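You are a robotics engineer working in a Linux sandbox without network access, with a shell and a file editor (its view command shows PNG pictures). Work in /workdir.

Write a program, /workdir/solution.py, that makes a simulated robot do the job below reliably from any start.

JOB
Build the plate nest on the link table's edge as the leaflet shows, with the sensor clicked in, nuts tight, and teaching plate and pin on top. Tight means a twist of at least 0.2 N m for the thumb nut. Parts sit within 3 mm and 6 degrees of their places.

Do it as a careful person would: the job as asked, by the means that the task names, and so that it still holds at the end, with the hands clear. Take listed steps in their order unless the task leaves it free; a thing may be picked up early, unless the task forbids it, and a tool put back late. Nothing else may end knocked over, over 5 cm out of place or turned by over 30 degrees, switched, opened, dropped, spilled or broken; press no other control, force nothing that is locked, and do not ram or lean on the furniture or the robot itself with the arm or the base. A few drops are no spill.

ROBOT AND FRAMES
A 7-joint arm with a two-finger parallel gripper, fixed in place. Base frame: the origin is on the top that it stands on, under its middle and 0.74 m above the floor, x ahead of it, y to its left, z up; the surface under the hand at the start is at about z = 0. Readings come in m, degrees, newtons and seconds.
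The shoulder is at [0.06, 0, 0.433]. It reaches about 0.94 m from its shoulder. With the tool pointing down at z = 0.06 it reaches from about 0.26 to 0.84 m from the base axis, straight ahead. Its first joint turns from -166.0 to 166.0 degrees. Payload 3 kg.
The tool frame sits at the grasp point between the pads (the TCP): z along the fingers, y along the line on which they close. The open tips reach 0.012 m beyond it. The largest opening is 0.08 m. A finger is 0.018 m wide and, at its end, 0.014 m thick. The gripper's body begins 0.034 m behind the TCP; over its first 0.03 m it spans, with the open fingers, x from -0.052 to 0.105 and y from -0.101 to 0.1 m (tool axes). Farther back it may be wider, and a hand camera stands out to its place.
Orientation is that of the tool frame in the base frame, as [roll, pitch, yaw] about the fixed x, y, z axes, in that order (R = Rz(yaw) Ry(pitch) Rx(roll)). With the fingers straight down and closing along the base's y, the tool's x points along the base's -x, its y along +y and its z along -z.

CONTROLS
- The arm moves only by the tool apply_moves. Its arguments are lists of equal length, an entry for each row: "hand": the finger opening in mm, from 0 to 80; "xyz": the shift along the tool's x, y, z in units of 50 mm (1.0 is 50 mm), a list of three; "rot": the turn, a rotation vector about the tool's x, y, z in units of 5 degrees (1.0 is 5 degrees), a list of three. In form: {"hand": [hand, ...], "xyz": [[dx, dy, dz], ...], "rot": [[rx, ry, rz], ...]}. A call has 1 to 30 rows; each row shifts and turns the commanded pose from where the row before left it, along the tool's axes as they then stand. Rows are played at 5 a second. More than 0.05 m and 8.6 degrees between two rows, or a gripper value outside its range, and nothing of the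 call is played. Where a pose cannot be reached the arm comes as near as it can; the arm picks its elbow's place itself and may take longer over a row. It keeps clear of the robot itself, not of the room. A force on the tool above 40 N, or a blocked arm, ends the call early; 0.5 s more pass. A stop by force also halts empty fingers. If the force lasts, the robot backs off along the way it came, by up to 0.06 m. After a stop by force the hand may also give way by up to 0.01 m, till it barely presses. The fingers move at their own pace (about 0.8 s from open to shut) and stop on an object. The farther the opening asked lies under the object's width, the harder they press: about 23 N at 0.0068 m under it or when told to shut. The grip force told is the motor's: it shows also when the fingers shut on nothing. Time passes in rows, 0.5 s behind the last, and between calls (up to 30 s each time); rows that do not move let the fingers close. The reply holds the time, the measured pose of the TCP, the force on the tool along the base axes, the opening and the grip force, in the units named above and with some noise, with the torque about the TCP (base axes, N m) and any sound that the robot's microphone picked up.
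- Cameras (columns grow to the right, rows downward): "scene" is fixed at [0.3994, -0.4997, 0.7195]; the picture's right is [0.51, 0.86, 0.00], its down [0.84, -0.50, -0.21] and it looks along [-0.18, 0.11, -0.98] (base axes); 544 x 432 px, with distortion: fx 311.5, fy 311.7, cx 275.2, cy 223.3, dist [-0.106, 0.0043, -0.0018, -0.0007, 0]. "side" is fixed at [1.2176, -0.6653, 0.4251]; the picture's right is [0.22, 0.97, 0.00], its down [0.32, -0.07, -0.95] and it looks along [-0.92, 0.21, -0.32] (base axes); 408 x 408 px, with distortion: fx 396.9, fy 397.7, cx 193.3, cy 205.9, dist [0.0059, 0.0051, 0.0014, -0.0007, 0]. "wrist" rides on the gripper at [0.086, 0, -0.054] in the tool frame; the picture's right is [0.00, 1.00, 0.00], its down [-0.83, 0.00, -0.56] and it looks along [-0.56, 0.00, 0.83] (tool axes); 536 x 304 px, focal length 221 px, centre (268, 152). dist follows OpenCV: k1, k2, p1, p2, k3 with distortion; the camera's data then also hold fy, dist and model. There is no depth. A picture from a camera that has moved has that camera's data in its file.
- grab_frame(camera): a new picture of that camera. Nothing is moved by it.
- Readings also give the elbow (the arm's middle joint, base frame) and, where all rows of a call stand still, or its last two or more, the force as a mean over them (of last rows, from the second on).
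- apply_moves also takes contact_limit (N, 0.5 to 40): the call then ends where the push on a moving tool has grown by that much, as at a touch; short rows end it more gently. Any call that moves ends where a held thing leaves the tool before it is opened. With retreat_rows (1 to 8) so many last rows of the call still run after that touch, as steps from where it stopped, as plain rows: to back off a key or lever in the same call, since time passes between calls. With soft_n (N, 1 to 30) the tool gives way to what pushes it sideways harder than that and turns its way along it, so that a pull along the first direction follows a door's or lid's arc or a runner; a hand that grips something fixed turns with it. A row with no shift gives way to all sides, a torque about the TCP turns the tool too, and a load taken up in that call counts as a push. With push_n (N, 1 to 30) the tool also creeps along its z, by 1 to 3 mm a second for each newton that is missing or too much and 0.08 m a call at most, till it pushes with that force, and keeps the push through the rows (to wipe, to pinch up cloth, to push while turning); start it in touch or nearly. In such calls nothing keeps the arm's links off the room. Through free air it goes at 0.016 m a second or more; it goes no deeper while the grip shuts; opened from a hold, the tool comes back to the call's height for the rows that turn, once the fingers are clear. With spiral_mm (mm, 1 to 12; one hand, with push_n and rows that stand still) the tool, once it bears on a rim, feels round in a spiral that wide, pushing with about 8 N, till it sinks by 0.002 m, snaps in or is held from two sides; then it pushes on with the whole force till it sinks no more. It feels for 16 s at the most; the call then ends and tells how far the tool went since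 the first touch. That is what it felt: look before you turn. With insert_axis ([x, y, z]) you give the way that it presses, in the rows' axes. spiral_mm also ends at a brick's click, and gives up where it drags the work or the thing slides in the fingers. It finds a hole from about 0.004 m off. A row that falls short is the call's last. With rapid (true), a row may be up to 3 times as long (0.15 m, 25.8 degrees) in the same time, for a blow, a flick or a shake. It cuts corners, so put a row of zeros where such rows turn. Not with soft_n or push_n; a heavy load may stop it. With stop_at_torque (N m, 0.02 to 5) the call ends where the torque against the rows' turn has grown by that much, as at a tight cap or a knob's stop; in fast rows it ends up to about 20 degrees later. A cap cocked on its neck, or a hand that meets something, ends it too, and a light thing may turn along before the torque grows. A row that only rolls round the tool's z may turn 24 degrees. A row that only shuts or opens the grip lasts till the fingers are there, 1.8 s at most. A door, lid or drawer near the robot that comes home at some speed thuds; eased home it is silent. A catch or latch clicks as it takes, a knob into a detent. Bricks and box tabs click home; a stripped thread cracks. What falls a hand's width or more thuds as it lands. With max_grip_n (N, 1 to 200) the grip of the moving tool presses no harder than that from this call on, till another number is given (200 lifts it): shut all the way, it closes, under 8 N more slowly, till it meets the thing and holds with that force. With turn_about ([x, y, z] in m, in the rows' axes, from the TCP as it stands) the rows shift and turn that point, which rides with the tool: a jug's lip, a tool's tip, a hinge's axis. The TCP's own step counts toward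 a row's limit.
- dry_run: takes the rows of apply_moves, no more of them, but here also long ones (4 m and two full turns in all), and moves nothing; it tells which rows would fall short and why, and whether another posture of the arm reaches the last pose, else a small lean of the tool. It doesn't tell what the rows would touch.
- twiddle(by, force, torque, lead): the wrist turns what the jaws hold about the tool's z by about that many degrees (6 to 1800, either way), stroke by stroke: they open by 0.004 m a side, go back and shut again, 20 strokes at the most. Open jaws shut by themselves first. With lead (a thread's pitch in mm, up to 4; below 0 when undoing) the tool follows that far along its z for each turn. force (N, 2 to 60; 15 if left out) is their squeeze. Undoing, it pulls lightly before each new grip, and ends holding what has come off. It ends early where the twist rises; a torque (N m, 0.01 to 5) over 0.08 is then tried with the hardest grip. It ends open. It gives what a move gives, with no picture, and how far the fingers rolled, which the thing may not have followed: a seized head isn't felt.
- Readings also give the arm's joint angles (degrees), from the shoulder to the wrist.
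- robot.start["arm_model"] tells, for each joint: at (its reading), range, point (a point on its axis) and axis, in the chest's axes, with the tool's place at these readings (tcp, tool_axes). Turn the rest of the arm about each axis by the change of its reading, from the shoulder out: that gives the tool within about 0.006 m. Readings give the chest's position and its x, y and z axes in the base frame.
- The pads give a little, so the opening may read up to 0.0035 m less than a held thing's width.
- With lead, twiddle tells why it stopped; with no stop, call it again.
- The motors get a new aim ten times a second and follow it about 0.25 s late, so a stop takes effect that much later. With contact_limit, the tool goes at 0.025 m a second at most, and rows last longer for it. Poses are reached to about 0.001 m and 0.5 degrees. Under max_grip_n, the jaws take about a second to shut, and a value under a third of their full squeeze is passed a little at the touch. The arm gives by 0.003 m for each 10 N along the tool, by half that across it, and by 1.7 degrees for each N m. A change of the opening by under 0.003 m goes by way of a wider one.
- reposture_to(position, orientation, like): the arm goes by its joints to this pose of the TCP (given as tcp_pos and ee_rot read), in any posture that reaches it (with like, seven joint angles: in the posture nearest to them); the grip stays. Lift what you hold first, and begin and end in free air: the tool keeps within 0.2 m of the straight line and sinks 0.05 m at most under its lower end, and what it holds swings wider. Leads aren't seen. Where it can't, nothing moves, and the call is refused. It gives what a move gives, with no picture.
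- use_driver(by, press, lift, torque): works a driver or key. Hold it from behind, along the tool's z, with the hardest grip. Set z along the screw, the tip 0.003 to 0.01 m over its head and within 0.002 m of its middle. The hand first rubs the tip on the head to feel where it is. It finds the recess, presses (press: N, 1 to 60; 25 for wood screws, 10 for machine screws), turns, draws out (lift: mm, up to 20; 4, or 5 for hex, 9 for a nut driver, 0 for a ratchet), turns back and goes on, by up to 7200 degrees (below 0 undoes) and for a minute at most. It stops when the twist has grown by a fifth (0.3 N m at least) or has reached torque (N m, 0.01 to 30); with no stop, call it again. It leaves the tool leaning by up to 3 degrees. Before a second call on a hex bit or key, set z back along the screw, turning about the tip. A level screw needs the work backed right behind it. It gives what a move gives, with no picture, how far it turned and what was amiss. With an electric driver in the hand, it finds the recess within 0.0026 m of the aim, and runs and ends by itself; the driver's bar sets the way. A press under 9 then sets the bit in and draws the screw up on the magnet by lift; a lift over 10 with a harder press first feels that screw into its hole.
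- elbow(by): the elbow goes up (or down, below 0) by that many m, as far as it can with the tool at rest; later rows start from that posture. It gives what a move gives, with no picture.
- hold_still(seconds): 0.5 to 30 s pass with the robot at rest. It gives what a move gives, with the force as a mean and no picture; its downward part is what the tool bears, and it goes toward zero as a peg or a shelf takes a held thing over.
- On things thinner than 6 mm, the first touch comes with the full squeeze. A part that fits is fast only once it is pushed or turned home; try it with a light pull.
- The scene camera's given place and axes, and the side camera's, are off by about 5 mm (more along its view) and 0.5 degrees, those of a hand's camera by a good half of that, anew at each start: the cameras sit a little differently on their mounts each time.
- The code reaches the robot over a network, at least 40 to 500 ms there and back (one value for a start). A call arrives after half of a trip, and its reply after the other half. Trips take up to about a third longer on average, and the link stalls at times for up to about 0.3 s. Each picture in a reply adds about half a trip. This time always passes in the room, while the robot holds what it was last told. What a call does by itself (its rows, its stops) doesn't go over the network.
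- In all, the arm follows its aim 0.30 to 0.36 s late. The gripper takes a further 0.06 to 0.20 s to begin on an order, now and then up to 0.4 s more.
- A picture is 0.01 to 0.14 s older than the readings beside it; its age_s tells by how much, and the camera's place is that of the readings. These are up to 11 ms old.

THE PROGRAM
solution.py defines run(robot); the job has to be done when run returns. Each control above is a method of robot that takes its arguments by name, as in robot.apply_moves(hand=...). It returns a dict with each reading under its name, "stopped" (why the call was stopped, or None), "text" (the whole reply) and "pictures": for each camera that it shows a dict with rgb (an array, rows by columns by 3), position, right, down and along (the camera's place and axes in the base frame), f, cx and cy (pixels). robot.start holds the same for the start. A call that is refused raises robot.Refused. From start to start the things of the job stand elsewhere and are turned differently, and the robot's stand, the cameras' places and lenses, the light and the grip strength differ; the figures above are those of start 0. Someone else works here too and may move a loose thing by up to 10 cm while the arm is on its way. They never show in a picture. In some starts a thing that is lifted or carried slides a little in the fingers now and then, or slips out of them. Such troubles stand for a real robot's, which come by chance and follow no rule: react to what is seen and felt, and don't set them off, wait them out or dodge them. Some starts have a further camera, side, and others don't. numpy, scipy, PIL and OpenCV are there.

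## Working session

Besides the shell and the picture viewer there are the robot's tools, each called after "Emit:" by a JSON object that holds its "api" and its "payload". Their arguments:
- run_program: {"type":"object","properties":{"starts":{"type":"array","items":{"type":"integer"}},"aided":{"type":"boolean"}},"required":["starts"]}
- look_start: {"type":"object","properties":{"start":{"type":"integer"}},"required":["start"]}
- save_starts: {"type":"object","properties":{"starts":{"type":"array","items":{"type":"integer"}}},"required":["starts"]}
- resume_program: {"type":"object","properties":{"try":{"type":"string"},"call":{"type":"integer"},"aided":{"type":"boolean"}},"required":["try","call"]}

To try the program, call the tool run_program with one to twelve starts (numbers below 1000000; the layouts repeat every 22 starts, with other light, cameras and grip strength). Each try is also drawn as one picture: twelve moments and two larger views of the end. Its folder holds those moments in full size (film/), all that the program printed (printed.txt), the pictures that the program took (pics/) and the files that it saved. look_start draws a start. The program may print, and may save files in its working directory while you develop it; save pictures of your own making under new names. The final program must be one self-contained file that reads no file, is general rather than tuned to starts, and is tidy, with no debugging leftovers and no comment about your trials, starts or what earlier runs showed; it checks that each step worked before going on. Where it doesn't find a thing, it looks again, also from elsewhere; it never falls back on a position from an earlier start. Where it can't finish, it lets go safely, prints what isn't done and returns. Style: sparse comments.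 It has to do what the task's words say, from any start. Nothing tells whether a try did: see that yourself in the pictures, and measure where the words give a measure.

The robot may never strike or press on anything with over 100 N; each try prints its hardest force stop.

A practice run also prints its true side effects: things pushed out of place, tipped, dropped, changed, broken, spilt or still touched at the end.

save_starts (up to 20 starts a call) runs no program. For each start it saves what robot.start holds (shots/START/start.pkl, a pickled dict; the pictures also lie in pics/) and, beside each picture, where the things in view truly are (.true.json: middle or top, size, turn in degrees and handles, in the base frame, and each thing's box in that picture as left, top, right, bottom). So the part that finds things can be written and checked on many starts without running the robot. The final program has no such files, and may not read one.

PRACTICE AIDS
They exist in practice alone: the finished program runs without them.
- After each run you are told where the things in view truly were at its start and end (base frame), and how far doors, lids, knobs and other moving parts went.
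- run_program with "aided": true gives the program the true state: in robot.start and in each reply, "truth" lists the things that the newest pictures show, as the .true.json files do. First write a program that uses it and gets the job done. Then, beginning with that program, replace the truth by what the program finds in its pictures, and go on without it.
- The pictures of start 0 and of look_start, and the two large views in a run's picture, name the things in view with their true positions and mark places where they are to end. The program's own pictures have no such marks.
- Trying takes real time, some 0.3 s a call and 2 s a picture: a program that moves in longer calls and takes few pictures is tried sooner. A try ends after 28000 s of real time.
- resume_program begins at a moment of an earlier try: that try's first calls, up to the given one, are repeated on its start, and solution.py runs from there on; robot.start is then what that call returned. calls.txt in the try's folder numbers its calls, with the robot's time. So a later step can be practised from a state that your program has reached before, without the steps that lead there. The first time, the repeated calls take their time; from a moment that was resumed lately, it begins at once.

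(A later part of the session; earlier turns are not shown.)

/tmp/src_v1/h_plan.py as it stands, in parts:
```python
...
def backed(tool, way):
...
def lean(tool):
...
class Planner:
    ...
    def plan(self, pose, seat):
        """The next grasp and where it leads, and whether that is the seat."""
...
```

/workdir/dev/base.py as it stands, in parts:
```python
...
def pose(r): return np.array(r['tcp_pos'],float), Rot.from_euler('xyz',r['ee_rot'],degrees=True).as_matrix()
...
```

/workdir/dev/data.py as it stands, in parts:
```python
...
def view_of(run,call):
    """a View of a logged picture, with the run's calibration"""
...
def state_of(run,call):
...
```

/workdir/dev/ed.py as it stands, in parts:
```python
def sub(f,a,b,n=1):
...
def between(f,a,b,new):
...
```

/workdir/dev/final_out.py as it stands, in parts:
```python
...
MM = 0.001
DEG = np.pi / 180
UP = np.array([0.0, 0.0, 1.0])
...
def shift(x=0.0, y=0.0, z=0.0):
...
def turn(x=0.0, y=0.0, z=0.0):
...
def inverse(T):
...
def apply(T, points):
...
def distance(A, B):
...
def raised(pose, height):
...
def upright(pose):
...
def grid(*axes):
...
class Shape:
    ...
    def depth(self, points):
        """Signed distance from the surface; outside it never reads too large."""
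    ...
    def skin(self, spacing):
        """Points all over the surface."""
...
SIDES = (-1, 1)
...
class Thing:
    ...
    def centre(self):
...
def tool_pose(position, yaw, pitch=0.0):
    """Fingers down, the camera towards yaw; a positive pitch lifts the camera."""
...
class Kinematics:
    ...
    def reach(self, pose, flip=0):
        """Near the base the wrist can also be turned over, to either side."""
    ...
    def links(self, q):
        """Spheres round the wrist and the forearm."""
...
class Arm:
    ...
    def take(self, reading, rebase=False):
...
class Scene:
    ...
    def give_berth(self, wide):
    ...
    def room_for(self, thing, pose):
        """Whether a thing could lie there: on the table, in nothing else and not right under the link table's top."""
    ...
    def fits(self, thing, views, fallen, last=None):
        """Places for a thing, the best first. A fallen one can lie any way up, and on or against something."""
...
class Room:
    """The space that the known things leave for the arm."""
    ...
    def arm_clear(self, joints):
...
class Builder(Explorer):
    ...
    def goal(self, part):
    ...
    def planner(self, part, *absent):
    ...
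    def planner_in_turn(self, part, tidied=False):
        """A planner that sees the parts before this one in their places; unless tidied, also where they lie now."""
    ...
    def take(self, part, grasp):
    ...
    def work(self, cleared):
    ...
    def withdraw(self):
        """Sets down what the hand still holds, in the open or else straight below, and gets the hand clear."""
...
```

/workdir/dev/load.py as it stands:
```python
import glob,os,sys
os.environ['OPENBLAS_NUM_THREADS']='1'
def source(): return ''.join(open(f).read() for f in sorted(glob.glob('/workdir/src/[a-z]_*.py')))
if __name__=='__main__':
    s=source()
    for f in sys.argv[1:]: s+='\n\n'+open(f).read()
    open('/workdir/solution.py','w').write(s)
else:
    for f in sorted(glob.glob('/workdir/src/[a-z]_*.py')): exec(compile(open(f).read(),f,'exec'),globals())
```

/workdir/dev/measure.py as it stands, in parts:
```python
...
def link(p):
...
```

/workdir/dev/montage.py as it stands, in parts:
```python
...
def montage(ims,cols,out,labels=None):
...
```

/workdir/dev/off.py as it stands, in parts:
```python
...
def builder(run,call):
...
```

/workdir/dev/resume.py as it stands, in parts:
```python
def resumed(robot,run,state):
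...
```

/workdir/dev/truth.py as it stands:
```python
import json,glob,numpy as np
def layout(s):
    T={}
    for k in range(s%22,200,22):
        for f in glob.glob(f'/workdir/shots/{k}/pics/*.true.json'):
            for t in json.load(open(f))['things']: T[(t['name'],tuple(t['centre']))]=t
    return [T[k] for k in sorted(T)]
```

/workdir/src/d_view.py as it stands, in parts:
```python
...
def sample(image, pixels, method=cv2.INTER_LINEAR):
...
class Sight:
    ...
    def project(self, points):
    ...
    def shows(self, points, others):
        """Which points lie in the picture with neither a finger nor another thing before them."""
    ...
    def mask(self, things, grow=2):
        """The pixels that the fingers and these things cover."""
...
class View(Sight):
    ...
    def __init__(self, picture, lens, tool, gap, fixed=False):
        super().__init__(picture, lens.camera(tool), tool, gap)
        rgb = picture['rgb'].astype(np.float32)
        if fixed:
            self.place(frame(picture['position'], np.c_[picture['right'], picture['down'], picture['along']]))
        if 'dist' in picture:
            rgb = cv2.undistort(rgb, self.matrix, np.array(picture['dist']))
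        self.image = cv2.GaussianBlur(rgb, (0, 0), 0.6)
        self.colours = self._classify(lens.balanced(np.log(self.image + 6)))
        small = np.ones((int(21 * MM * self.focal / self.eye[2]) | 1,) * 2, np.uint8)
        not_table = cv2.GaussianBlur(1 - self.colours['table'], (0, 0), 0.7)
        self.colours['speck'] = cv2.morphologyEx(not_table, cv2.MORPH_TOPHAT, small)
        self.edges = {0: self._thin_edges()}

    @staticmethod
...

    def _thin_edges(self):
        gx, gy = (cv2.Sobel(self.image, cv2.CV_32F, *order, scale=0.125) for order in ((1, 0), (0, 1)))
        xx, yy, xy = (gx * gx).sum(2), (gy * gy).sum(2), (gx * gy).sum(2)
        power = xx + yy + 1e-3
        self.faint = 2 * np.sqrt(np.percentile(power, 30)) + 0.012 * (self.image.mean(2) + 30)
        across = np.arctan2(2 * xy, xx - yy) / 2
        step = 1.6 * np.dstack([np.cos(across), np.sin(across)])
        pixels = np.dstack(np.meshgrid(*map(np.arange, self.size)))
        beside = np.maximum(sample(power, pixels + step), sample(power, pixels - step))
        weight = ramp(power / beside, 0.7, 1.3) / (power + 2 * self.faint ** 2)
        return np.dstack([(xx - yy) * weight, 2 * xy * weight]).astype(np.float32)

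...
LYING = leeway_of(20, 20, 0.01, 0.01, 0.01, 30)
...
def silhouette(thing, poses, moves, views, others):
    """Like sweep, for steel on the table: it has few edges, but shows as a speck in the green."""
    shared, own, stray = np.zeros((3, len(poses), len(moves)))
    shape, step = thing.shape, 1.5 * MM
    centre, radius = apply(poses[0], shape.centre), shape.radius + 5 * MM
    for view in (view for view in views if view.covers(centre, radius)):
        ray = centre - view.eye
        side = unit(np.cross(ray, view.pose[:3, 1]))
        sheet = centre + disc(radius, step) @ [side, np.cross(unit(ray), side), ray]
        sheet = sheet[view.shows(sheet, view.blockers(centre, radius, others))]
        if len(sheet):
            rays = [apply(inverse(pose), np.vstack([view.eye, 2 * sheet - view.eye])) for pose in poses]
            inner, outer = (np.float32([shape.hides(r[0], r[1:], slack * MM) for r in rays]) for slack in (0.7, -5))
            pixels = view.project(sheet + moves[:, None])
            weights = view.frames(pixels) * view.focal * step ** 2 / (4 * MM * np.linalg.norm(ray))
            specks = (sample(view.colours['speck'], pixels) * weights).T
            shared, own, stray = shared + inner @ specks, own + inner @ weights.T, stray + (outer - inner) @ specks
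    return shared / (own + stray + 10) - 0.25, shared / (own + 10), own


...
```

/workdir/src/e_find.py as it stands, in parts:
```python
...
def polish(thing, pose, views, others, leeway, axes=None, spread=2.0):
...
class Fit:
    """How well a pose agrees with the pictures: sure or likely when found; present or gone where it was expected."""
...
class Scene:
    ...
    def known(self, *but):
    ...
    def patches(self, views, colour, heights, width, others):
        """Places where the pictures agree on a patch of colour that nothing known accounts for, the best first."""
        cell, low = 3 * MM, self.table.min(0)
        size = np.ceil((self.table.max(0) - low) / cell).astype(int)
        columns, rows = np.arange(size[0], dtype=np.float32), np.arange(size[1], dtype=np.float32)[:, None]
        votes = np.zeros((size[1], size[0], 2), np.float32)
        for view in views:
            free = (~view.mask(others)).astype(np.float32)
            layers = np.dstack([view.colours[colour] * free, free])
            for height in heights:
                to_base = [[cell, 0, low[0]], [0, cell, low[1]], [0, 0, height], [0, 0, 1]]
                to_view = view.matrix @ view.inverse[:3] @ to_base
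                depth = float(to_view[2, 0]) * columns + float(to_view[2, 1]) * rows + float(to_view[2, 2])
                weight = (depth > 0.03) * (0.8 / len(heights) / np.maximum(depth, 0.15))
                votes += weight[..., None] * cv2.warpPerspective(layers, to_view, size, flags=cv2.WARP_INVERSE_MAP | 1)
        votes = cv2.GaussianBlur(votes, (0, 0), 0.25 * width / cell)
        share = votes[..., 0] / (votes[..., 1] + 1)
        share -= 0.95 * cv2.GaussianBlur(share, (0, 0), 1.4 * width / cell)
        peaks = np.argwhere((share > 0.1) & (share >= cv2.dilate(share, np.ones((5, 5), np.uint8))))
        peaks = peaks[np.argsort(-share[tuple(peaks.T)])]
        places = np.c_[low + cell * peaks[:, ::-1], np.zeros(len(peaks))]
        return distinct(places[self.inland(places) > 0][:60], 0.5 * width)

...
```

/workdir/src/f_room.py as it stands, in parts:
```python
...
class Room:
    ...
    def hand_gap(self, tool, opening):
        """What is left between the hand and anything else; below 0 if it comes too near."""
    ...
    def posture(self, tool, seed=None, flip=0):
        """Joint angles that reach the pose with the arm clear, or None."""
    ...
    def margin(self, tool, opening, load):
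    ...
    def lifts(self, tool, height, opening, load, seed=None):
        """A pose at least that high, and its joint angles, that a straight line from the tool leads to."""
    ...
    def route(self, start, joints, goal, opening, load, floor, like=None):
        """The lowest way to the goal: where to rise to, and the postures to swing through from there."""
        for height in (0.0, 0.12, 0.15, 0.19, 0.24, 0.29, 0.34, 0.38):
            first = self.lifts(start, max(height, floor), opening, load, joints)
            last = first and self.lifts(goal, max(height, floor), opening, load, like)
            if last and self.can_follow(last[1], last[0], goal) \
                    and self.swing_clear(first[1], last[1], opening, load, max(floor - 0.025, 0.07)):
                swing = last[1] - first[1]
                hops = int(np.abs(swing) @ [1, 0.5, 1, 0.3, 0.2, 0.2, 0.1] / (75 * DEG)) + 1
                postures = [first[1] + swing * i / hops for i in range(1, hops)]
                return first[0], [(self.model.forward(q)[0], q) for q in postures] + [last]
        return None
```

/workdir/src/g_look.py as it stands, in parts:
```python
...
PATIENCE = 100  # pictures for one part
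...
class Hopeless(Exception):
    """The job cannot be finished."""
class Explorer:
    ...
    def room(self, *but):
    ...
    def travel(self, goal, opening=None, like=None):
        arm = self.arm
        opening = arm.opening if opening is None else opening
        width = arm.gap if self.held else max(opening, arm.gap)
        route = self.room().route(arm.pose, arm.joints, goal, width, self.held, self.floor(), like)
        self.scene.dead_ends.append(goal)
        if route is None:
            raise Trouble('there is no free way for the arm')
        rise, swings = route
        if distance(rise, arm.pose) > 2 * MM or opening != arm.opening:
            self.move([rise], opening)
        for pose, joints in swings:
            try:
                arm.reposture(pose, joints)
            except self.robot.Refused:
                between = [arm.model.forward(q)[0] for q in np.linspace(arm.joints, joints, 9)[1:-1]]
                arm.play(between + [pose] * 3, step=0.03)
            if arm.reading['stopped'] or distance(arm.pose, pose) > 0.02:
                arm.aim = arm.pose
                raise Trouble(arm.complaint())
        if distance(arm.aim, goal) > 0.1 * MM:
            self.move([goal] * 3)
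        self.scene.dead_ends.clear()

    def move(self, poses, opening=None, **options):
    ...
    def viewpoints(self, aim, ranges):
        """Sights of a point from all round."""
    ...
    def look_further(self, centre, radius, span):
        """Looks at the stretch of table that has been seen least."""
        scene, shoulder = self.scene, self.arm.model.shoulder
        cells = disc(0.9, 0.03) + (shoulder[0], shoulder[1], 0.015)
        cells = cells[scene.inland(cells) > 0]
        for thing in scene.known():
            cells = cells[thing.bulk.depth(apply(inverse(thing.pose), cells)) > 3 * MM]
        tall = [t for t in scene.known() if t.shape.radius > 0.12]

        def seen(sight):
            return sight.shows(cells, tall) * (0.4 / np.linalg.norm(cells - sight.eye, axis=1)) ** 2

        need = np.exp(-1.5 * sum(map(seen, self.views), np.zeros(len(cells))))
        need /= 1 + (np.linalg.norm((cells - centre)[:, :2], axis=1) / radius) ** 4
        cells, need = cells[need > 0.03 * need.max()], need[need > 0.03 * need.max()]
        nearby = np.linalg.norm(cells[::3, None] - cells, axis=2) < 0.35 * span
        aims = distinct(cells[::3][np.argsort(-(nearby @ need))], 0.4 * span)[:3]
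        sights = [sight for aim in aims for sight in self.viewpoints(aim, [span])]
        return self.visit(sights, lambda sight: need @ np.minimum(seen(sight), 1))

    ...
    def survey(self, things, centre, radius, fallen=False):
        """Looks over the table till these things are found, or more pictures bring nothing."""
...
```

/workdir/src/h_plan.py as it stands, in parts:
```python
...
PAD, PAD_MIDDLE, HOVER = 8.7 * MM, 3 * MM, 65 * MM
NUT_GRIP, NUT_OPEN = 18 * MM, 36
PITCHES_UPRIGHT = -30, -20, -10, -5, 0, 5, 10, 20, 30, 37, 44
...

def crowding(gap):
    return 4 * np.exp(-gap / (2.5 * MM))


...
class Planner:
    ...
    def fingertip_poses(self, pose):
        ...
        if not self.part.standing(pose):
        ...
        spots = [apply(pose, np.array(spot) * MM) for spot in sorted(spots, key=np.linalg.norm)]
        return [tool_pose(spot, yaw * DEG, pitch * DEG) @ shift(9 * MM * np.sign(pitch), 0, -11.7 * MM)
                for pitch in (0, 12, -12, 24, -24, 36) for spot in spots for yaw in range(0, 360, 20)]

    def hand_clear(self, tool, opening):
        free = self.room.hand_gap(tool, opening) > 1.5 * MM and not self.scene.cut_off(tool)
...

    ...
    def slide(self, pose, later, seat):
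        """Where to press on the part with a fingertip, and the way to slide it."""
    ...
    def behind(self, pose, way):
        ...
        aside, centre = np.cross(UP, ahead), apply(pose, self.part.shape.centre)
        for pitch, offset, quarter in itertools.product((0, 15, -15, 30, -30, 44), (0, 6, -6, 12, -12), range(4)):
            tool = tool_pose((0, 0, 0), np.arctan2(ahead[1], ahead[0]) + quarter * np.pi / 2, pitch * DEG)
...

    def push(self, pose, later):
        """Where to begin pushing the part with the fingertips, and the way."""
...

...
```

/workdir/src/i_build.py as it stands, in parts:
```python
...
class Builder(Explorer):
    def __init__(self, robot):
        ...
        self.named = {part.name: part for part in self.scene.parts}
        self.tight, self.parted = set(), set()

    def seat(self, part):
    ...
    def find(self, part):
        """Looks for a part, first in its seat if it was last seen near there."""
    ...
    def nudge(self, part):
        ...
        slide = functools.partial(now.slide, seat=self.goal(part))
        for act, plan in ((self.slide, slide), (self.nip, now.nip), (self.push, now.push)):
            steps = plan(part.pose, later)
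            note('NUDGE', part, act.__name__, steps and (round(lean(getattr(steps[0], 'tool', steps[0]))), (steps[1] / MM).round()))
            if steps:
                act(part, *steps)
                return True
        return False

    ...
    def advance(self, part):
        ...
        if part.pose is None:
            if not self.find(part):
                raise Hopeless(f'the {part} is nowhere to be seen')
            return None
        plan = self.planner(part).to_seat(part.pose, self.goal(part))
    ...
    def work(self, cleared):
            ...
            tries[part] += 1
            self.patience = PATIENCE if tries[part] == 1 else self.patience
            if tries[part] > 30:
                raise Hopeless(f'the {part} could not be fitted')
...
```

```bash
cd /workdir && ls /tmp/pins.pkl; head -12 dev/t30.py | cut -c1-400; cat > /tmp/e1.py <<'E'
exec(open('/workdir/dev/ed.py').read())
sub('d_view.py','''        small = np.ones((int(21 * MM * self.focal / self.eye[2]) | 1,) * 2, np.uint8)
        not_table = cv2.GaussianBlur(1 - self.colours['table'], (0, 0), 0.7)
        self.colours['speck'] = cv2.morphologyEx(not_table, cv2.MORPH_TOPHAT, small)
        self.edges = {0: self._thin_edges()}
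''','''        self.edges, self.accounted = {0: self._thin_edges()}, None
''')
sub('d_view.py','''    def _thin_edges(self):''','''    def layer(self, colour, things):
        """Where a colour shows. A speck is a small patch in the green, beside what the things account for."""
        poses = [thing.pose.tobytes() for thing in things]
        if colour == 'speck' and poses != self.accounted:
            small = np.ones((int(21 * MM * self.focal / self.eye[2]) | 1,) * 2, np.uint8)
            not_table = cv2.GaussianBlur((1 - self.colours['table']) * ~self.mask(things), (0, 0), 0.7)
            self.colours[colour], self.accounted = cv2.morphologyEx(not_table, cv2.MORPH_TOPHAT, small), poses
        return self.colours[colour]

    def _thin_edges(self):''')
sub('d_view.py',"sample(view.colours['speck'], pixels)","sample(view.layer('speck', others), pixels)")
sub('e_find.py',"np.dstack([view.colours[colour] * free, free])","np.dstack([view.layer(colour, others) * free, free])")
E
cat dev/ed.py; python3 /tmp/e1.py; cat > dev/t53.py <<'E'
from off import *
from montage import montage
run='038_start161';s=state_of(run,37);p=s.parts[-1];o=s.known(p);ims=[]
for c in (33,35,37,41,56,131):
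    v=view_of(run,c);t=time.time();f=Fit(p,p.pose,[v],o);t=time.time()-t
    print(c,f,polish(p,p.pose,[v],o,LYING),round(t,3))
    q=v.project(p.centre[None])[0].astype(int)
    cr=lambda im:cv2.resize(cv2.copyMakeBorder(im,60,60,80,80,0)[q[1]+20:q[1]+100,q[0]:q[0]+160],None,fx=2,fy=2)
    ims+=[cr(v.image[...,::-1].astype(np.uint8))]+[cr(np.dstack([255*m]*3).astype(np.uint8)) for m in (1-v.colours['table'],v.layer('speck',o))]
montage(ims,3,'view/m.png')
E
python3 dev/t53.py
```

```text
/tmp/pins.pkl
from off import *
import data
from montage import montage
PINS=[('021_start8',722,732,(396,368)),('021_start8',745,800,(587,-34)),('024_start101',300,331,(377,-351)),('024_start107',311,339,(411,-351)),('024_start107',346,410,(404,-314)),('019_start64',341,348,(410,155))]
def speck(v):
    size=int(19*MM*v.focal/v.eye[2])|1
    m=cv2.GaussianBlur(1-v.colours['table'],(0,0),0.7)
    return cv2.morphologyEx(m,cv2.MORPH_TOPHAT,np.ones((size,size),np.uint8))
def variants(v):
    a=copy.copy(v);a.colours=dict(v.colours,steel=speck(v))
    b=copy.copy(v.tints);b.colours=a.colours
    c=copy.copy(a);c.edges={0:0.65*(a.edges[0]+b.edges[0]/1.35)}
def sub(f,a,b,n=1):
    s=open('/workdir/src/'+f).read();assert s.count(a)>=1,(f,a);open('/workdir/src/'+f,'w').write(s.replace(a,b) if n==0 else s.replace(a,b,n))
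def between(f,a,b,new):
    s=open('/workdir/src/'+f).read();i=s.index(a);j=s.index(b,i+1) if b else len(s);open('/workdir/src/'+f,'w').write(s[:i]+new+s[j:])
33 e0.40 c0.69 px78 at [594.  -37.    7.9] up0.00 e0.41 c0.70 px76 at [595.2 -37.6   7.9] up0.00 0.006
35 e0.44 c0.90 px141 at [594.  -37.    7.9] up0.00 e0.44 c0.90 px141 at [594.  -37.    7.9] up0.00 0.006
37 e0.49 c0.87 px145 at [594.  -37.    7.9] up0.00 e0.50 c0.87 px145 at [593.4 -37.    7.9] up0.00 0.006
41 e0.35 c0.72 px158 at [594.  -37.    7.9] up0.00 e0.48 c0.78 px172 at [595.5 -35.5   7.9] up0.00 0.006
56 e0.34 c0.69 px152 at [594.  -37.    7.9] up0.00 e0.44 c0.73 px168 at [595.5 -35.5   7.9] up0.00 0.006
131 e0.34 c0.70 px155 at [594.  -37.    7.9] up0.00 e0.46 c0.76 px170 at [595.5 -35.5   7.9] up0.00 0.006
```

View /workdir/view/m.png

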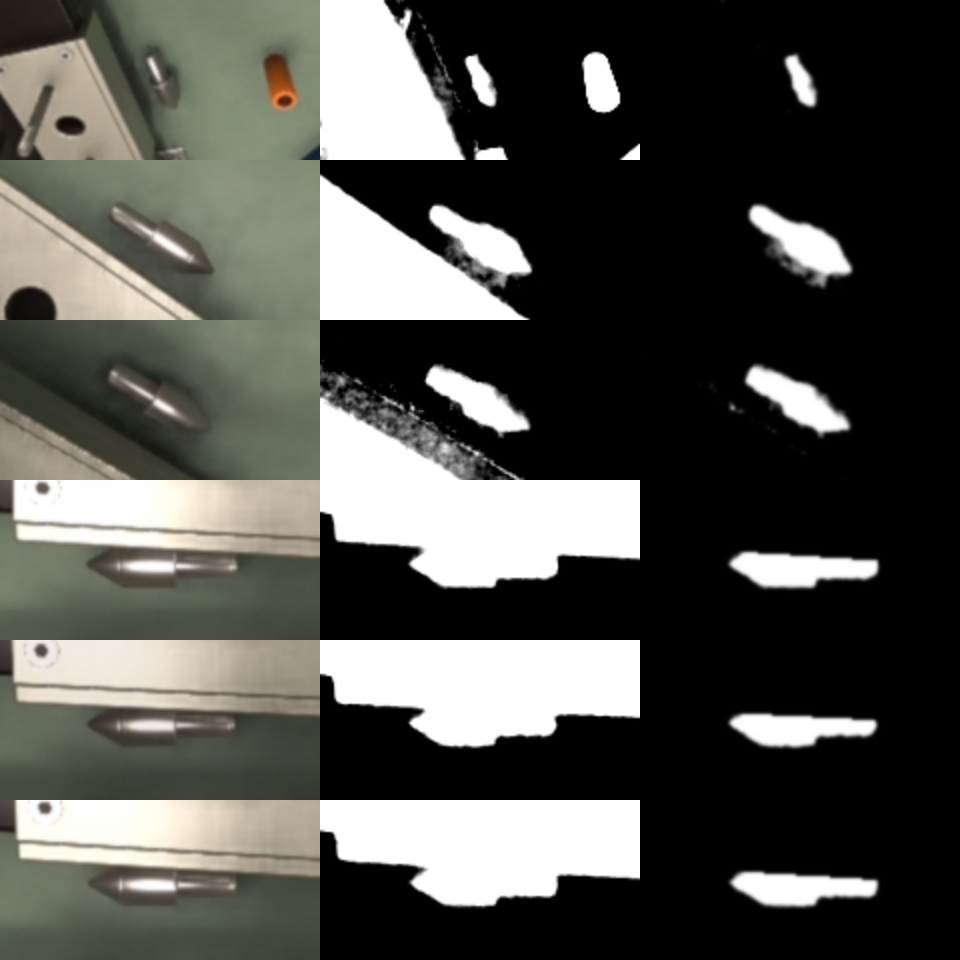

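```bash
cd /workdir && cat > dev/t54.py <<'E'
from off import *
import data,sys
SET=pickle.load(open('/tmp/pins.pkl','rb'))
P161=state_of('038_start161',37).parts[-1].pose
SET+=[('038_start161',41,[41,44,46,48,50],P161),('038_start161',444,[447,451,453,456,458,460,463,466,471],P161),('038_start161',444,[474,476,480,484,487,491,494,496],P161)]
for run,a,C,pose in SET[int(sys.argv[1])::2]:
    s=state_of(run,a);p=s.parts[-1];p.pose=None;c=apply(pose,p.shape.centre)
    for sel in (C[:1],C[1:2],C[:3],C[-4:]):
        V=[view_of(run,k) for k in sel];t=time.time()
        if not V: continue
        F=[f for f in s.fits(p,V,True,c) if f.likely and s.room_for(p,f.pose)]
        d=lambda f:np.linalg.norm(apply(f.pose,p.shape.centre)-c)/MM
        print(run,sel,f'{time.time()-t:.0f}s true e{Fit(p,pose,V,s.known(p)).edge:.2f} |',' '.join(f'e{f.edge:.2f}{"U" if upright(f.pose) else "L"}{"!"*int(f.sure)}d{d(f):.0f}' for f in F[:4]))
E
python3 dev/t54.py 0 > /tmp/a.txt & python3 dev/t54.py 1 > /tmp/b.txt; wait; cat /tmp/a.txt /tmp/b.txt
```

```text
Traceback (most recent call last):
  File "/workdir/dev/t54.py", line 9, in <module>
    V=[view_of(run,k) for k in sel];t=time.time()
       ~~~~~~~^^^^^^^
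  File "/workdir/dev/data.py", line 31, in view_of
    L,P=logged(run);lens=Lens()
        ~~~~~~^^^^^
  File "/workdir/dev/data.py", line 15, in logged
    L=pickle.load(open(f'/workdir/runs/{run}/log.pkl','rb'));last=L['start'];out=[]
                  ~~~~^^^^^^^^^^^^^^^^^^^^^^^^^^^^^^^^^^^^^
FileNotFoundError: [Errno 2] No such file or directory: '/workdir/runs/021_start8/log.pkl'
Traceback (most recent call last):
  File "/workdir/dev/t54.py", line 9, in <module>
    V=[view_of(run,k) for k in sel];t=time.time()
       ~~~~~~~^^^^^^^
  File "/workdir/dev/data.py", line 31, in view_of
    L,P=logged(run);lens=Lens()
        ~~~~~~^^^^^
  File "/workdir/dev/data.py", line 15, in logged
    L=pickle.load(open(f'/workdir/runs/{run}/log.pkl','rb'));last=L['start'];out=[]
                  ~~~~^^^^^^^^^^^^^^^^^^^^^^^^^^^^^^^^^^^^^
FileNotFoundError: [Errno 2] No such file or directory: '/workdir/runs/021_start8/log.pkl'
```

```bash
cd /workdir && df -h . | tail -1; ls runs/*/log.pkl | cut -c6-8 | uniq -c; grep -E "^\[[0-9]+\] (hover|at) pin.* up-?0\.0" runs/0{24,27,30,36,38}_*/notes.txt | cut -c1-120 | head -20; sed -i "s/^for run,a,C,pose in SET\[int/SET=[x for x in SET if os.path.exists(f'runs\/{x[0]}\/log.pkl')]\nfor run,a,C,pose in SET[int/" dev/t54.py; python3 dev/t54.py 0 > /tmp/a.txt & python3 dev/t54.py 1 > /tmp/b.txt; wait; cat /tmp/a.txt /tmp/b.txt
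```

```text
/dev/vda        252G  5.7G   76G   8% /
      1 006
      1 007
     12 008
      4 010
     12 011
      6 012
      1 013
      1 014
      1 015
      2 017
     12 018
     12 019
      1 020
      3 021
      1 022
      1 023
      7 024
      1 025
      1 026
     12 027
      4 029
     12 030
      1 031
      1 032
      1 033
      1 034
      1 035
     12 036
      1 037
     12 038
runs/024_start101/notes.txt:[413] hover pin e0.13 c0.80 px186 at [ 376.9 -326.9    7.9] up0.00 2 [ 0.6 -0.3 -0. ]
runs/024_start101/notes.txt:[530] hover pin e0.22 c0.80 px184 at [ 375.3 -327.5    7.9] up0.00 1 [ 3.2  0.9 -0. ]
runs/024_start101/notes.txt:[532] at pin e0.17 c0.70 px471 at [ 375.2 -327.7    7.8] up0.00 [-0.1 -0.2 -0.1] arm [ 1.2 -
runs/024_start107/notes.txt:[339] hover pin e0.24 c0.90 px524 at [ 426.5 -331.8    7.9] up-0.00 3 [-0.1 -0.1 -0. ]
runs/024_start107/notes.txt:[453] hover pin e0.00 c0.78 px155 at [ 272.2 -337.7   52.8] up0.00 1 [-4.2 -3.5 -0. ]
runs/038_start161/notes.txt:[41] hover pin e-0.16 c0.09 px180 at [603.7 -32.8   7.9] up0.00 1 [9.6 4.2 0. ]
runs/038_start161/notes.txt:[56] hover pin e-0.15 c0.10 px177 at [602.  -33.6   7.9] up0.00 1 [6.8 3.  0. ]
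runs/038_start161/notes.txt:[131] hover pin e-0.15 c0.10 px177 at [603.4 -34.2   7.9] up0.00 1 [8.7 3.  0. ]
019_start64 [341] 1s true e0.38 | e0.38Ld0 e0.38Ld0 e0.38Ld0
019_start64 [343] 1s true e0.46 | e0.50Ld1 e0.50Ld1 e0.50Ld1 e0.50Ld1
019_start64 [341, 343, 346] 3s true e0.47 | e0.48L!d1 e0.48L!d1 e0.48L!d1 e0.48L!d1
019_start64 [341, 343, 346] 4s true e0.47 | e0.48L!d1 e0.48L!d1 e0.48L!d1 e0.48L!d1
038_start161 [447] 1s true e-0.25 | e0.31Ld297 e0.30Ld298
038_start161 [451] 2s true e-0.25 | e0.37Ld124 e0.31Ld206 e0.16Ud132
038_start161 [447, 451, 453] 3s true e-0.22 | e0.30Ld298 e0.15Ud138 e0.25Ld591
038_start161 [460, 463, 466, 471] 2s true e-0.25 | 
038_start161 [41] 2s true e0.35 | e0.48Ld2 e0.33Ld4 e0.32Ld15 e0.25Ld7
038_start161 [44] 2s true e0.47 | e0.47Ld1 e0.47Ld0 e0.47Ld1 e0.39Ld5
038_start161 [41, 44, 46] 5s true e0.46 | e0.50L!d1 e0.50L!d2 e0.43L!d3 e0.36L!d7
038_start161 [44, 46, 48, 50] 3s true e0.51 | e0.52L!d1 e0.52L!d1 e0.52L!d1 e0.36L!d7
038_start161 [474] 2s true e0.16 | e0.30Ld5 e0.25Ld678
038_start161 [476] 2s true e-0.25 | e0.15Ud162 e0.27Ld298 e0.27Ld310 e0.16Ud582
038_start161 [474, 476, 480] 2s true e0.16 | e0.30Ld5 e0.15Ud162 e0.27Ld298 e0.25Ld678
038_start161 [487, 491, 494, 496] 2s true e-0.25 | e0.26Ld338 e0.25Ld503 e0.16Ud450 e0.17Ud584
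```

```bash
cd /workdir && cat > dev/t55.py <<'E'
from off import *
from montage import montage
run='038_start161';s=state_of(run,444);p=s.parts[-1];p.pose=None;o=s.known(p);ims=[]
for c in (447,451,474):
    v=view_of(run,c);im=np.ascontiguousarray(v.image[...,::-1].astype(np.uint8))
    for f in [f for f in s.fits(p,[v],True) if f.likely and s.room_for(p,f.pose) and not upright(f.pose)]:
        print(c,f);cv2.polylines(im,[cv2.convexHull(v.project(apply(f.pose,p.shape.corners)).astype(np.int32))],True,(255,0,255))
    ims+=[im,np.dstack([255*v.layer('speck',o)]*3).astype(np.uint8)]
montage(ims,2,'view/m.png')
E
python3 dev/t55.py
```

```text
447 e0.31 c0.69 px40 at [895.4 -39.8   7.9] up0.00
447 e0.30 c0.69 px42 at [888.6 -50.4   7.9] up0.00
451 e0.31 c0.63 px60 at [792.4  43.9   7.9] up0.00
451 e0.37 c0.40 px43 at [521.1 -58.7  52.8] up0.00
474 e0.30 c0.59 px42 at [593.6 -39.1   7.9] up0.00
474 e0.25 c0.52 px27 at [ 83.8 353.1   7.9] up0.00
```

View /workdir/view/m.png

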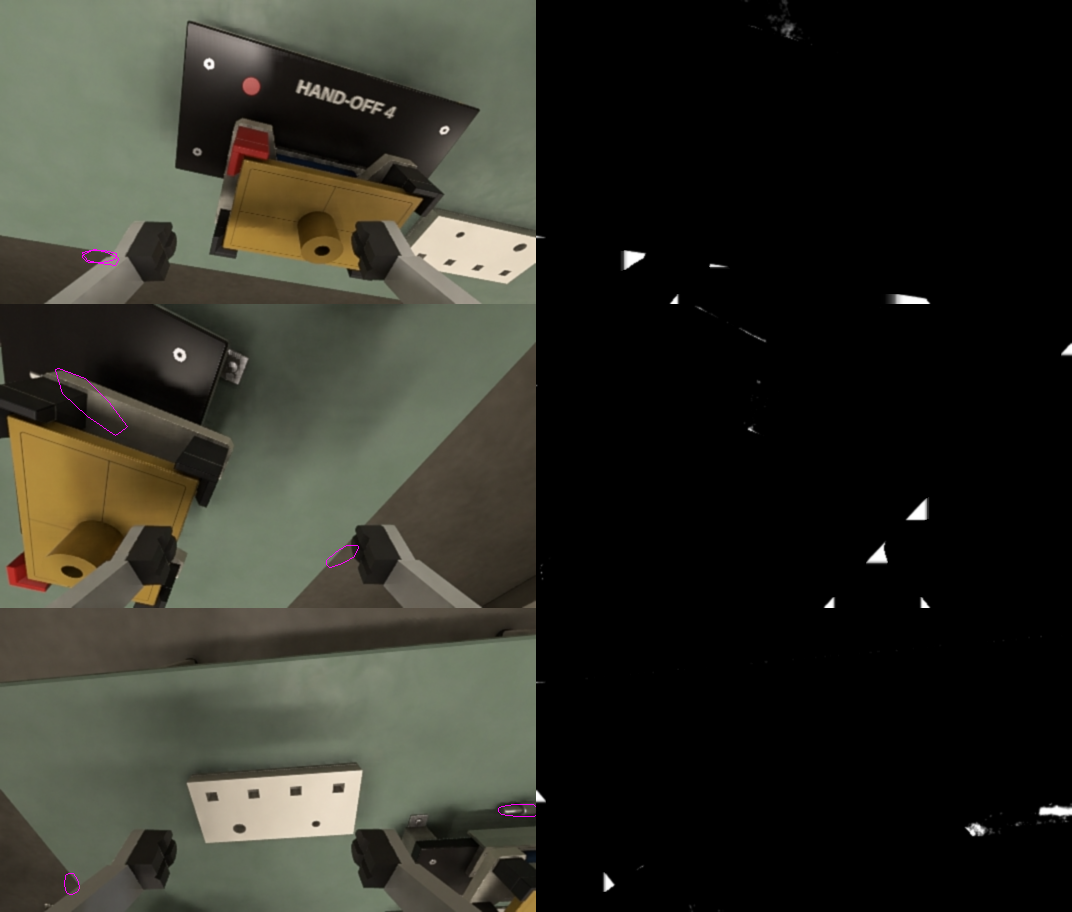

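```bash
cd /workdir && cat > /tmp/e2.py <<'E'
exec(open('/workdir/dev/ed.py').read())
sub('h_plan.py','''def crowding(gap):''','''def tipped(yaws, pitches, rolls):
    """Tool poses, leaning forwards or sideways, with the lowest spot of the shut fingertips at the origin."""
    tilts = [turn(y=pitch * DEG) for pitch in pitches] + [turn(x=i * roll * DEG) for roll in rolls for i in SIDES]
    for tilt, yaw in itertools.product(tilts, yaws):
        tool = tool_pose((0, 0, 0), yaw) @ tilt
        tips = apply(tool, TIPS)
        yield shift(*-tips[tips[:, 2] < tips[:, 2].min() + 1 * MM].mean(0)) @ tool


def crowding(gap):''')
sub('h_plan.py','''NUT_GRIP, NUT_OPEN =''','''TIPS = grid((-9, 9), (-14, 14), [11.7]) * MM
NUT_GRIP, NUT_OPEN =''')
between('h_plan.py','''        return [tool_pose(spot, yaw * DEG, pitch * DEG) @ shift(9''','''    def hand_clear''','''        tools = tipped(np.arange(0, 360, 15) * DEG, (0, 12, -12, 24, -24, 36), (14, 26))
        rounds = itertools.batched(tools, 24)
        return [shift(*spot) @ tool for tools in rounds for spot in spots for tool in tools]

''')
between('h_plan.py','''        for pitch, offset, quarter in itertools.product((0, 15''','''    def push(self''','''        tools = tipped(np.arctan2(ahead[1], ahead[0]) + np.arange(4) * np.pi / 2, (0, 15, -15, 30, -30, 44), (18,))
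        for tool, offset in itertools.product(tools, np.array([0, 6, -6, 12, -12]) * MM):
            across = np.abs((skin - centre) @ aside - offset)
            if across.min() < 6 * MM:
                back = (apply(tool, TIPS) @ ahead).max() - ((skin[across < 16 * MM] - centre) @ ahead).min() + 3 * MM
                yield shift(*(centre + offset * aside - back * ahead)[:2], skin[:, 2].min() + 3.5 * MM) @ tool

''')
sub('h_plan.py','''        tools = tipped(np.arange(0, 360, 15) * DEG, (0, 12, -12, 24, -24, 36), (14, 26))
        rounds = itertools.batched(tools, 24)
        return [shift(*spot) @ tool for tools in rounds for spot in spots for tool in tools]
''','''        tools = list(tipped(np.arange(0, 360, 15) * DEG, (0, 12, -12, 24, -24, 36), (14, 26)))
        return sorted((shift(*spot) @ tool for spot in spots for tool in tools), key=lambda tool: round(lean(tool)))
''')
sub('f_room.py','''        for height in (0.0, 0.12, 0.15, 0.19, 0.24, 0.29, 0.34, 0.38):
            first = self.lifts(start, max(height, floor), opening, load, joints)
            last = first and self.lifts(goal, max(height, floor), opening, load, like)
''','''        first = (start, joints) if self.margin(start, opening, load) > 12 * MM else None
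        for height in (0.0, 0.12, 0.15, 0.19, 0.24, 0.29, 0.34, 0.38):
            first = self.lifts(start, max(height, floor), opening, load, joints) or first
            last = first and self.lifts(goal, max(height, floor), opening, load, like)
''')
sub('f_room.py',"return first[0], [(self.model","return first, [(self.model")
sub('g_look.py','''        rise, swings = route
        if distance(rise, arm.pose) > 2 * MM or opening != arm.opening:
            self.move([rise], opening)
''','''        (rise, expected), swings = route
        if distance(rise, arm.pose) > 2 * MM or opening != arm.opening:
            self.move([rise], opening)
            if np.abs(arm.joints - expected).max() > 80 * DEG:
                return self.travel(goal, opening, like)
''')
sub('g_look.py','''        self.scene.dead_ends.clear()
''','''        return self.scene.dead_ends.clear()
''')
sub('g_look.py',"tall = [t for t in scene.known() if t.shape.radius > 0.12]","tall = [t for t in scene.known() if t.shape.radius > (0.07 if t.seated else 0.12)]")
E
python3 /tmp/e2.py; cat > dev/t56.py <<'E'
from off import *
run='038_start165'
L=pickle.load(open(f'runs/{run}/log.pkl','rb'))
b=builder(run,83);p=b.named['first nut'];p.pose=shift(.0854,-.1964,0);b.scene.give_berth(False)
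now,later=b.planner(p),b.planner_in_turn(p)
for f in (lambda:now.slide(p.pose,later,b.goal(p)),lambda:now.push(p.pose,later)):
    t=time.time();r=f();print(r and (r[0].round(3),r[1],(now.room.posture(r[0])/DEG).round(),now.room.hand_gap(r[0],0)),time.time()-t)
    if r:
        for c in (78,82):
            b.arm.take(L['log'][c-1][2],True)
            for op in (30,40,80):
                rt=b.room().route(b.arm.pose,b.arm.joints,backed(r[0],HOVER),op,None,0);print(c,op,rt and (rt[0][0][:3,3],[(x[0][:3,3].round(3),(x[1]/DEG).round()) for x in rt[1]]))
b.arm.take(L['log'][83][2],True);room=b.room();n=0;k=0
for s in b.viewpoints(np.array([.3,-.2,0]),[.23]):
    if room.hand_gap(s.tool,80)>.014 and room.posture(s.tool) is not None:
        n+=1;k+=bool(room.route(b.arm.pose,b.arm.joints,s.tool,80,None,0))
print(k,n)
E
python3 dev/t56.py
```

```text
None 0.1024928092956543
None 1.044464111328125
15 15
```

```bash
cd /workdir && cat > dev/t57.py <<'E'
from off import *
run='038_start165'
b=builder(run,83);p=b.named['first nut'];p.pose=shift(.0854,-.1964,0);b.scene.give_berth(False)
now=b.planner(p);room=now.room;spot=p.pose[:3,3]+.0167*UP
R={t.name:Room([t],b.arm.model) for t in (b.scene.leaflet,b.scene.stand)}
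out=[]
for yaw in range(0,360,5):
  for pitch in range(-30,61,6):
    for roll in range(-30,31,6):
        tool=tool_pose((0,0,0),yaw*DEG,pitch*DEG)@turn(x=roll*DEG);tips=apply(tool,TIPS)
        tool=shift(*spot-tips[tips[:,2]<tips[:,2].min()+1*MM].mean(0))@tool
        g=room.hand_gap(tool,0)
        if g>-4*MM:
            q=room.model.reach(tool)
            if q is not None:
                c,rad=room.model.links(q)
                out.append((round(g/MM,1),yaw,pitch,roll,room.arm_clear(q),[round((t.bulk.depth(apply(inverse(t.pose),c))-rad).min()/MM) for t in (b.scene.leaflet,b.scene.stand)],[now.hand_clear(x,0) for x in (raised(tool,.03),backed(tool,HOVER))],(q/DEG).round()))
print(len(out))
for o in sorted(out,key=lambda o:-o[0])[:25]:print(*o)
E
python3 dev/t57.py
```

```text
209
12.9 295 6 30 False [-50, 36] [False, False] [-90.  35.   2. 158.  98.  29.  53.]
11.1 265 6 -30 False [-25, 25] [np.False_, np.False_] [ -74.   35.   -2.  158. -103.   30.  -53.]
11.0 305 0 30 False [-63, 39] [False, np.False_] [-87.  35.   2. 158.  83.  25.  65.]
10.9 300 6 30 False [-59, 38] [False, False] [-89.  35.   2. 158.  94.  28.  53.]
10.4 270 0 -30 False [-30, 23] [np.False_, np.False_] [ -75.   35.   -2.  158. -100.   29.  -63.]
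10.4 270 0 -24 False [-43, 26] [False, np.False_] [ -80.   35.   -2.  158. -110.   24.  -59.]
10.4 270 0 -18 False [-54, 30] [False, np.False_] [ -83.   35.   -3.  157. -122.   19.  -52.]
10.2 270 6 -24 False [-28, 24] [False, np.False_] [ -78.   34.   -2.  158. -118.   27.  -47.]
10.2 270 6 -18 False [-35, 28] [False, np.False_] [ -81.   35.   -3.  157. -131.   23.  -39.]
9.9 265 0 -30 False [-37, 26] [False, np.False_] [-76.  35.  -2. 158. -96.  28. -64.]
9.8 305 6 30 False [-67, 40] [False, False] [-88.  35.   2. 158.  90.  27.  54.]
9.7 260 6 -24 False [-39, 29] [False, np.False_] [ -80.   34.   -2.  158. -111.   25.  -46.]
9.7 265 6 -24 False [-33, 27] [False, np.False_] [ -79.   34.   -2.  158. -115.   26.  -47.]
9.7 265 6 -18 False [-40, 30] [False, np.False_] [ -82.   35.   -3.  157. -128.   22.  -38.]
9.2 270 6 -30 False [-23, 21] [np.False_, np.False_] [ -73.   35.   -2.  158. -107.   31.  -53.]
8.9 265 0 -24 False [-50, 28] [False, np.False_] [ -81.   35.   -2.  158. -107.   23.  -58.]
8.8 260 6 -30 False [-30, 28] [False, np.False_] [-75.  35.  -2. 158. -99.  29. -53.]
8.7 260 6 -18 False [-45, 31] [False, np.False_] [ -82.   35.   -3.  157. -124.   21.  -37.]
8.7 310 -6 30 False [-46, 39] [np.False_, np.False_] [-85.  35.   2. 159.  68.  22.  78.]
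8.6 265 0 -18 False [-60, 32] [False, np.False_] [ -84.   35.   -3.  157. -119.   19.  -51.]
7.7 275 0 -18 False [-48, 29] [False, np.False_] [ -82.   35.   -3.  157. -125.   20.  -53.]
7.5 275 6 -18 False [-31, 27] [False, np.False_] [ -79.   35.   -3.  157. -134.   23.  -40.]
7.5 290 12 30 False [-26, 25] [False, False] [-94.  35.   1. 159. 109.  33.  42.]
7.4 295 12 30 False [-34, 28] [False, False] [-93.  35.   1. 159. 104.  32.  42.]
6.8 260 0 -24 False [-56, 30] [False, np.False_] [ -81.   35.   -2.  158. -103.   22.  -58.]
```

```bash
cd /workdir && sed -i 's/key=lambda o:-o\[0\])\[:25\]/key=lambda o:-min(o[0]*3,*o[5]))[:14]/' dev/t57.py && python3 dev/t57.py | sed 's/np.//g'; grep -h "is not where it was" -B1 -A3 runs/0{27,30,36,38}_*/notes.txt | grep -A2 "^\[[0-9]*\] hover" | grep -v "TROUBLE\|^--" | sed 's/e-\?0\.[0-9]* c[01]\.[0-9]* px[0-9]* at//' | cut -c1-60 | paste - - | head -40
```

```text
209
0.5 285 18 30 True [2, 19] [False_, True] [-98.  35.   1. 160. 117.  39.  31.]
2.0 275 -6 -12 True [13, 1] [False, False_] [ -59.   43.   -9.  172.    7.  -25. -168.]
-0.3 270 -6 -12 True [11, 2] [False_, False_] [ -61.   43.   -8.  171.    8.  -24. -165.]
4.6 280 -6 -12 False [15, -1] [False, False_] [ -58.   44.  -10.  172.    8.  -27. -172.]
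1.4 290 18 30 False [-2, 18] [False, True] [-97.  35.   1. 160. 113.  37.  31.]
-1.0 280 18 30 True [5, 19] [False_, False_] [-99.  35.   1. 161. 121.  40.  31.]
4.3 285 -6 -12 False [18, -3] [False, False_] [ -58.   45.   -9.  172.   10.  -28. -178.]
2.1 255 0 -12 False [14, -7] [False, False] [ -65.   44.   -3.  171.   15.  -29. -155.]
-2.6 290 18 24 False [-8, 22] [False_, True] [-94.  35.   1. 161. 125.  35.  25.]
-3.2 285 24 30 True [8, 16] [False_, False_] [-102.   36.    1.  162.  119.   43.   22.]
-1.9 260 18 -30 False [-10, 19] [False_, False_] [ -68.   35.   -1.  159. -108.   36.  -32.]
-3.4 265 18 -30 False [-9, 19] [False_, False_] [ -68.   35.   -1.  160. -113.   37.  -31.]
0.5 295 18 30 False [-11, 19] [False, True] [-97.  35.   1. 159. 108.  36.  32.]
-3.7 265 -6 -12 True [9, 4] [False_, False_] [ -63.   42.   -7.  171.    9.  -22. -162.]
[63] hover deck  [ 241.7 -754.9   -0. ] up1.00 1 [ 6.6 -1.6 	[63] deck  [ 2.686e+02 -7.144e+02 -2.000e-01] up1.00
[93] hover first nut  [546.9 210.3  -0. ] up1.00 1 [-2.1  0.	[93] first nut None
[284] hover red guide  [268.8 261.8  -0. ] up1.00 1 [ 2.7 -5	[284] red guide  [148.5 268.1  10.9] up-0.00
[287] hover third black guide  [307.9 211.2   0. ] up1.00 1 	[287] third black guide  [382.4 243.2  10.9] up-0.00
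[41] hover pin  [603.7 -32.8   7.9] up0.00 1 [9.6 4.2 0. ]	[41] pin  [549.5 -47.2  44.9] up1.00
[56] hover pin  [602.  -33.6   7.9] up0.00 1 [6.8 3.  0. ]	[56] pin  [550.4 -47.9  44.9] up1.00
[131] hover pin  [603.4 -34.2   7.9] up0.00 1 [8.7 3.  0. ]	[131] pin  [597.3 -58.3  -0. ] up1.00
[83] hover first nut  [ 162.9 -200.9    0. ] up1.00 1 [ 0.2 	[83] first nut  [  85.4 -196.4   -0. ] up1.00
```

```bash
cd /workdir && cat > /tmp/e3.py <<'E'
exec(open('/workdir/dev/ed.py').read())
sub('i_build.py','''            if not self.find(part):
                raise Hopeless(f'the {part} is nowhere to be seen')
''','''            if not self.find(part) and not self.survey([part], self.scene.link.centre, 0.4, fallen=True):
                raise Hopeless(f'the {part} is nowhere to be seen within reach')
''')
sub('i_build.py','''            self.patience = PATIENCE if tries[part] == 1 else self.patience
''','''            if tries[part] == 1:
                self.patience, self.scene.letdowns = PATIENCE, []
''')
sub('i_build.py','''        self.tight, self.parted = set(), set()
''','''        self.tight, self.parted, self.nudges = set(), set(), []
''')
sub('i_build.py','''        for act, plan in ((self.slide, slide), (self.nip, now.nip), (self.push, now.push)):
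            steps = plan(part.pose, later)
''','''        plans = {self.slide: slide, self.nip: now.nip, self.push: now.push}
        futile = [act for act, place in self.nudges if np.linalg.norm(place - part.centre) < 0.01]
        for act in sorted(plans, key=futile.count):
            steps, place = plans[act](part.pose, later), part.centre
''')
sub('i_build.py','''                act(part, *steps)
''','''                act(part, *steps)
                self.nudges.append((act, place))
''')
sub('g_look.py','''                return self.travel(goal, opening, like)
''','''                self.travel(goal, opening, like)
                return
''')
sub('g_look.py','''        return self.scene.dead_ends.clear()
''','''        self.scene.dead_ends.clear()
''')
E
python3 /tmp/e3.py; cat dev/x_151.py dev/resume.py; cat dev/x_push.py
```

```text
def run(robot):
    b=resumed(robot,'036_start151',277)
    try: b.work(True)
    except Hopeless as e: print('Stop',e)
    b.withdraw();print(b.undone())
def resumed(robot,run,state):
    old=pickle.load(open(f'/workdir/runs/{run}/log.pkl','rb'))['start'];now=robot.start
    robot.start=old;b=Builder(robot);b.arm.take(now,rebase=True)
    st=pickle.load(open(f'/workdir/runs/{run}/state{state}.pkl','rb'));s=b.scene
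    for t in [s.link,s.leaflet,s.holder]+s.parts:
        t.pose,t.grip,t.seated=st['things'][t.name]
        if t.name==st['held']: b.held=t;t.width=st.get('width') or HOLDS[t.kind].width
    s.table=st['table'];b.lens.__dict__.update(st['lens']);b.arm.opening=st['opening']
    b.tight={b.named[n] for n in st.get('tight',[])};b.last_seen={b.named[n]:p for n,p in st.get('last',{}).items()}
    return b
def run(robot):
    b=resumed(robot,RUN,STATE);p=b.named[NAME]
    undone=b.undone
    b.undone=lambda:[] if p.seated else undone()
    p.pose=p.pose if p.pose is not None else shift(.4,.36,0);b.forget(p);b.find(p)
    for _ in range(3):
        try:
            if b.nudge(p): break
        except Replan: pass
    try: b.work(True)
    except Hopeless as e: print('Stop',e)
    b.withdraw()
```

```bash
cd /workdir && cat > dev/x_161.py <<'E'
def run(robot):
    b=resumed(robot,'038_start161',37)
    undone=b.undone
    b.undone=lambda:[] if b.named['sensor'].seated else undone()
    try: b.work(False)
    except Hopeless as e: print('Stop',e)
    b.withdraw();print(b.undone())
E
python3 dev/load.py dev/resume.py dev/x_161.py dev/rec.py
```

```text
(no output)
```

Emit:
{"api": "resume_program", "payload": {"try": "038_start161", "call": 37}}

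```text
start 161: the program ran to its end; ended at 158 s after 36 calls; force stops 0; side effects: none; picture: runs/039_start161/film.png
truly, at the start (base frame, m): height spacer middle [0.792, -0.064, 0.009], turned 174.0 degrees; nest deck middle [0.63, -0.293, 0.005], turned 137.0 degrees; corner guide middle [0.636, 0.156, 0.022], turned -76.0 degrees; corner guide middle [0.458, 0.315, 0.022], turned 4.0 degrees; corner guide middle [0.469, 0.052, 0.022], turned -60.0 degrees; corner guide middle [0.248, 0.109, 0.022], turned 8.0 degrees; teaching plate middle [0.301, -0.035, 0.015], turned 141.0 degrees; teaching pin middle [0.592, -0.036, 0.025], turned 12.0 degrees; plate sensor middle [0.672, -0.006, 0.018], turned -139.0 degrees; thumb nut middle [0.543, 0.201, 0.009], turned -126.0 degrees; thumb nut middle [0.491, 0.252, 0.009], turned -129.0 degrees; parts holder middle [0.41, 0.198, 0.01], turned 135.0 degrees
truly, at the end (base frame, m): height spacer middle [0.792, -0.064, 0.009], turned 174.0 degrees; nest deck middle [0.63, -0.293, 0.005], turned 137.0 degrees; corner guide middle [0.636, 0.156, 0.022], turned -76.0 degrees; corner guide middle [0.458, 0.315, 0.022], turned 4.0 degrees; corner guide middle [0.469, 0.052, 0.022], turned -60.0 degrees; corner guide middle [0.248, 0.109, 0.022], turned 8.0 degrees; teaching plate middle [0.301, -0.035, 0.015], turned 141.0 degrees; teaching pin middle [0.639, 0.057, 0.008], turned 90.0 degrees; plate sensor middle [0.566, -0.071, 0.063], turned -153.0 degrees; thumb nut middle [0.543, 0.201, 0.009], turned -126.0 degrees; thumb nut middle [0.491, 0.252, 0.009], turned -129.0 degrees; leaflet middle [0.423, -0.354, 0.133], turned 134.0 degrees; parts holder middle [0.41, 0.198, 0.01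], turned 135.0 degrees
[]
cpu 12 real 97 calls 36
```

```bash
cd /workdir && cut -c1-150 runs/039_start161/notes.txt | head -20; cp -r src bak/src_040; python3 dev/load.py dev/rec.py
```

```text
[0] OUT pin 8.3 (True, (20, 0, 0), 0.0) None
[4] hover pin e0.44 c0.74 px171 at [595.5 -35.6   7.9] up0.00 1 [1.5 1.4 0. ]
[6] at pin e0.44 c0.74 px171 at [595.5 -35.6   7.9] up0.00 [0. 0. 0.] arm [2.  1.1 0.4]
[7] gap 49.0 39.3
[12] grip SLID e0.10 [-0.1, -0.8, -0.0, -0.0, -0.0, -0.1] e0.37 [-0.4, -0.7, 2.8, 0.5, -0.0, -0.5] e0.42 [1.8, -0.6, 1.0, -0.4, 16.0, -0.9]
[14] STOP apply_moves stopped in row 8: the force on the tool changed by as much as was asked; the commanded pose now lies on the row's line, as far a
[14] down [-0.4  0.2 -2.3]
[19] PLAN sensor 0.5 ((0, 0, 0), 0.0)
[22] hover sensor e0.60 c0.93 px202 at [672.7  -6.5   0. ] up1.00 1 [ 0.2 -0.1 -0. ]
[24] at sensor e0.53 c0.97 px546 at [ 6.73e+02 -6.40e+00 -4.00e-01] up1.00 [ 0.2  0.1 -0.4] arm [0.4 1.5 0.4]
[25] gap 15.1 39.1
[30] grip  e0.39 [-0.4, -0.1, 0.3, 0.1, -0.3, 0.0] e0.19 [-0.2, -0.0, 1.5, 0.1, -0.3, 0.0] e0.38 [-1.5, -0.0, 0.9, 0.2, 0.6, 0.0]
[30] base link table e0.56 c0.87 px1591 at [ 5.656e+02 -7.050e+01 -3.000e-01] up1.00 [-0.1  0.1 -0.3]
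[32] STOP apply_moves stopped in row 4: it sank and bears again, or is held from two sides; the commanded pose is now the measured one
[32] press [ 1.1 -0.7 -0. ] ['snap']
[35] seat sensor e0.57 c0.89 px174 at [565.7 -70.6  45. ] up1.00 [-0.1  0.   0.1] 0.4 proud e0.24 [-0.1  0.   2.8]
```

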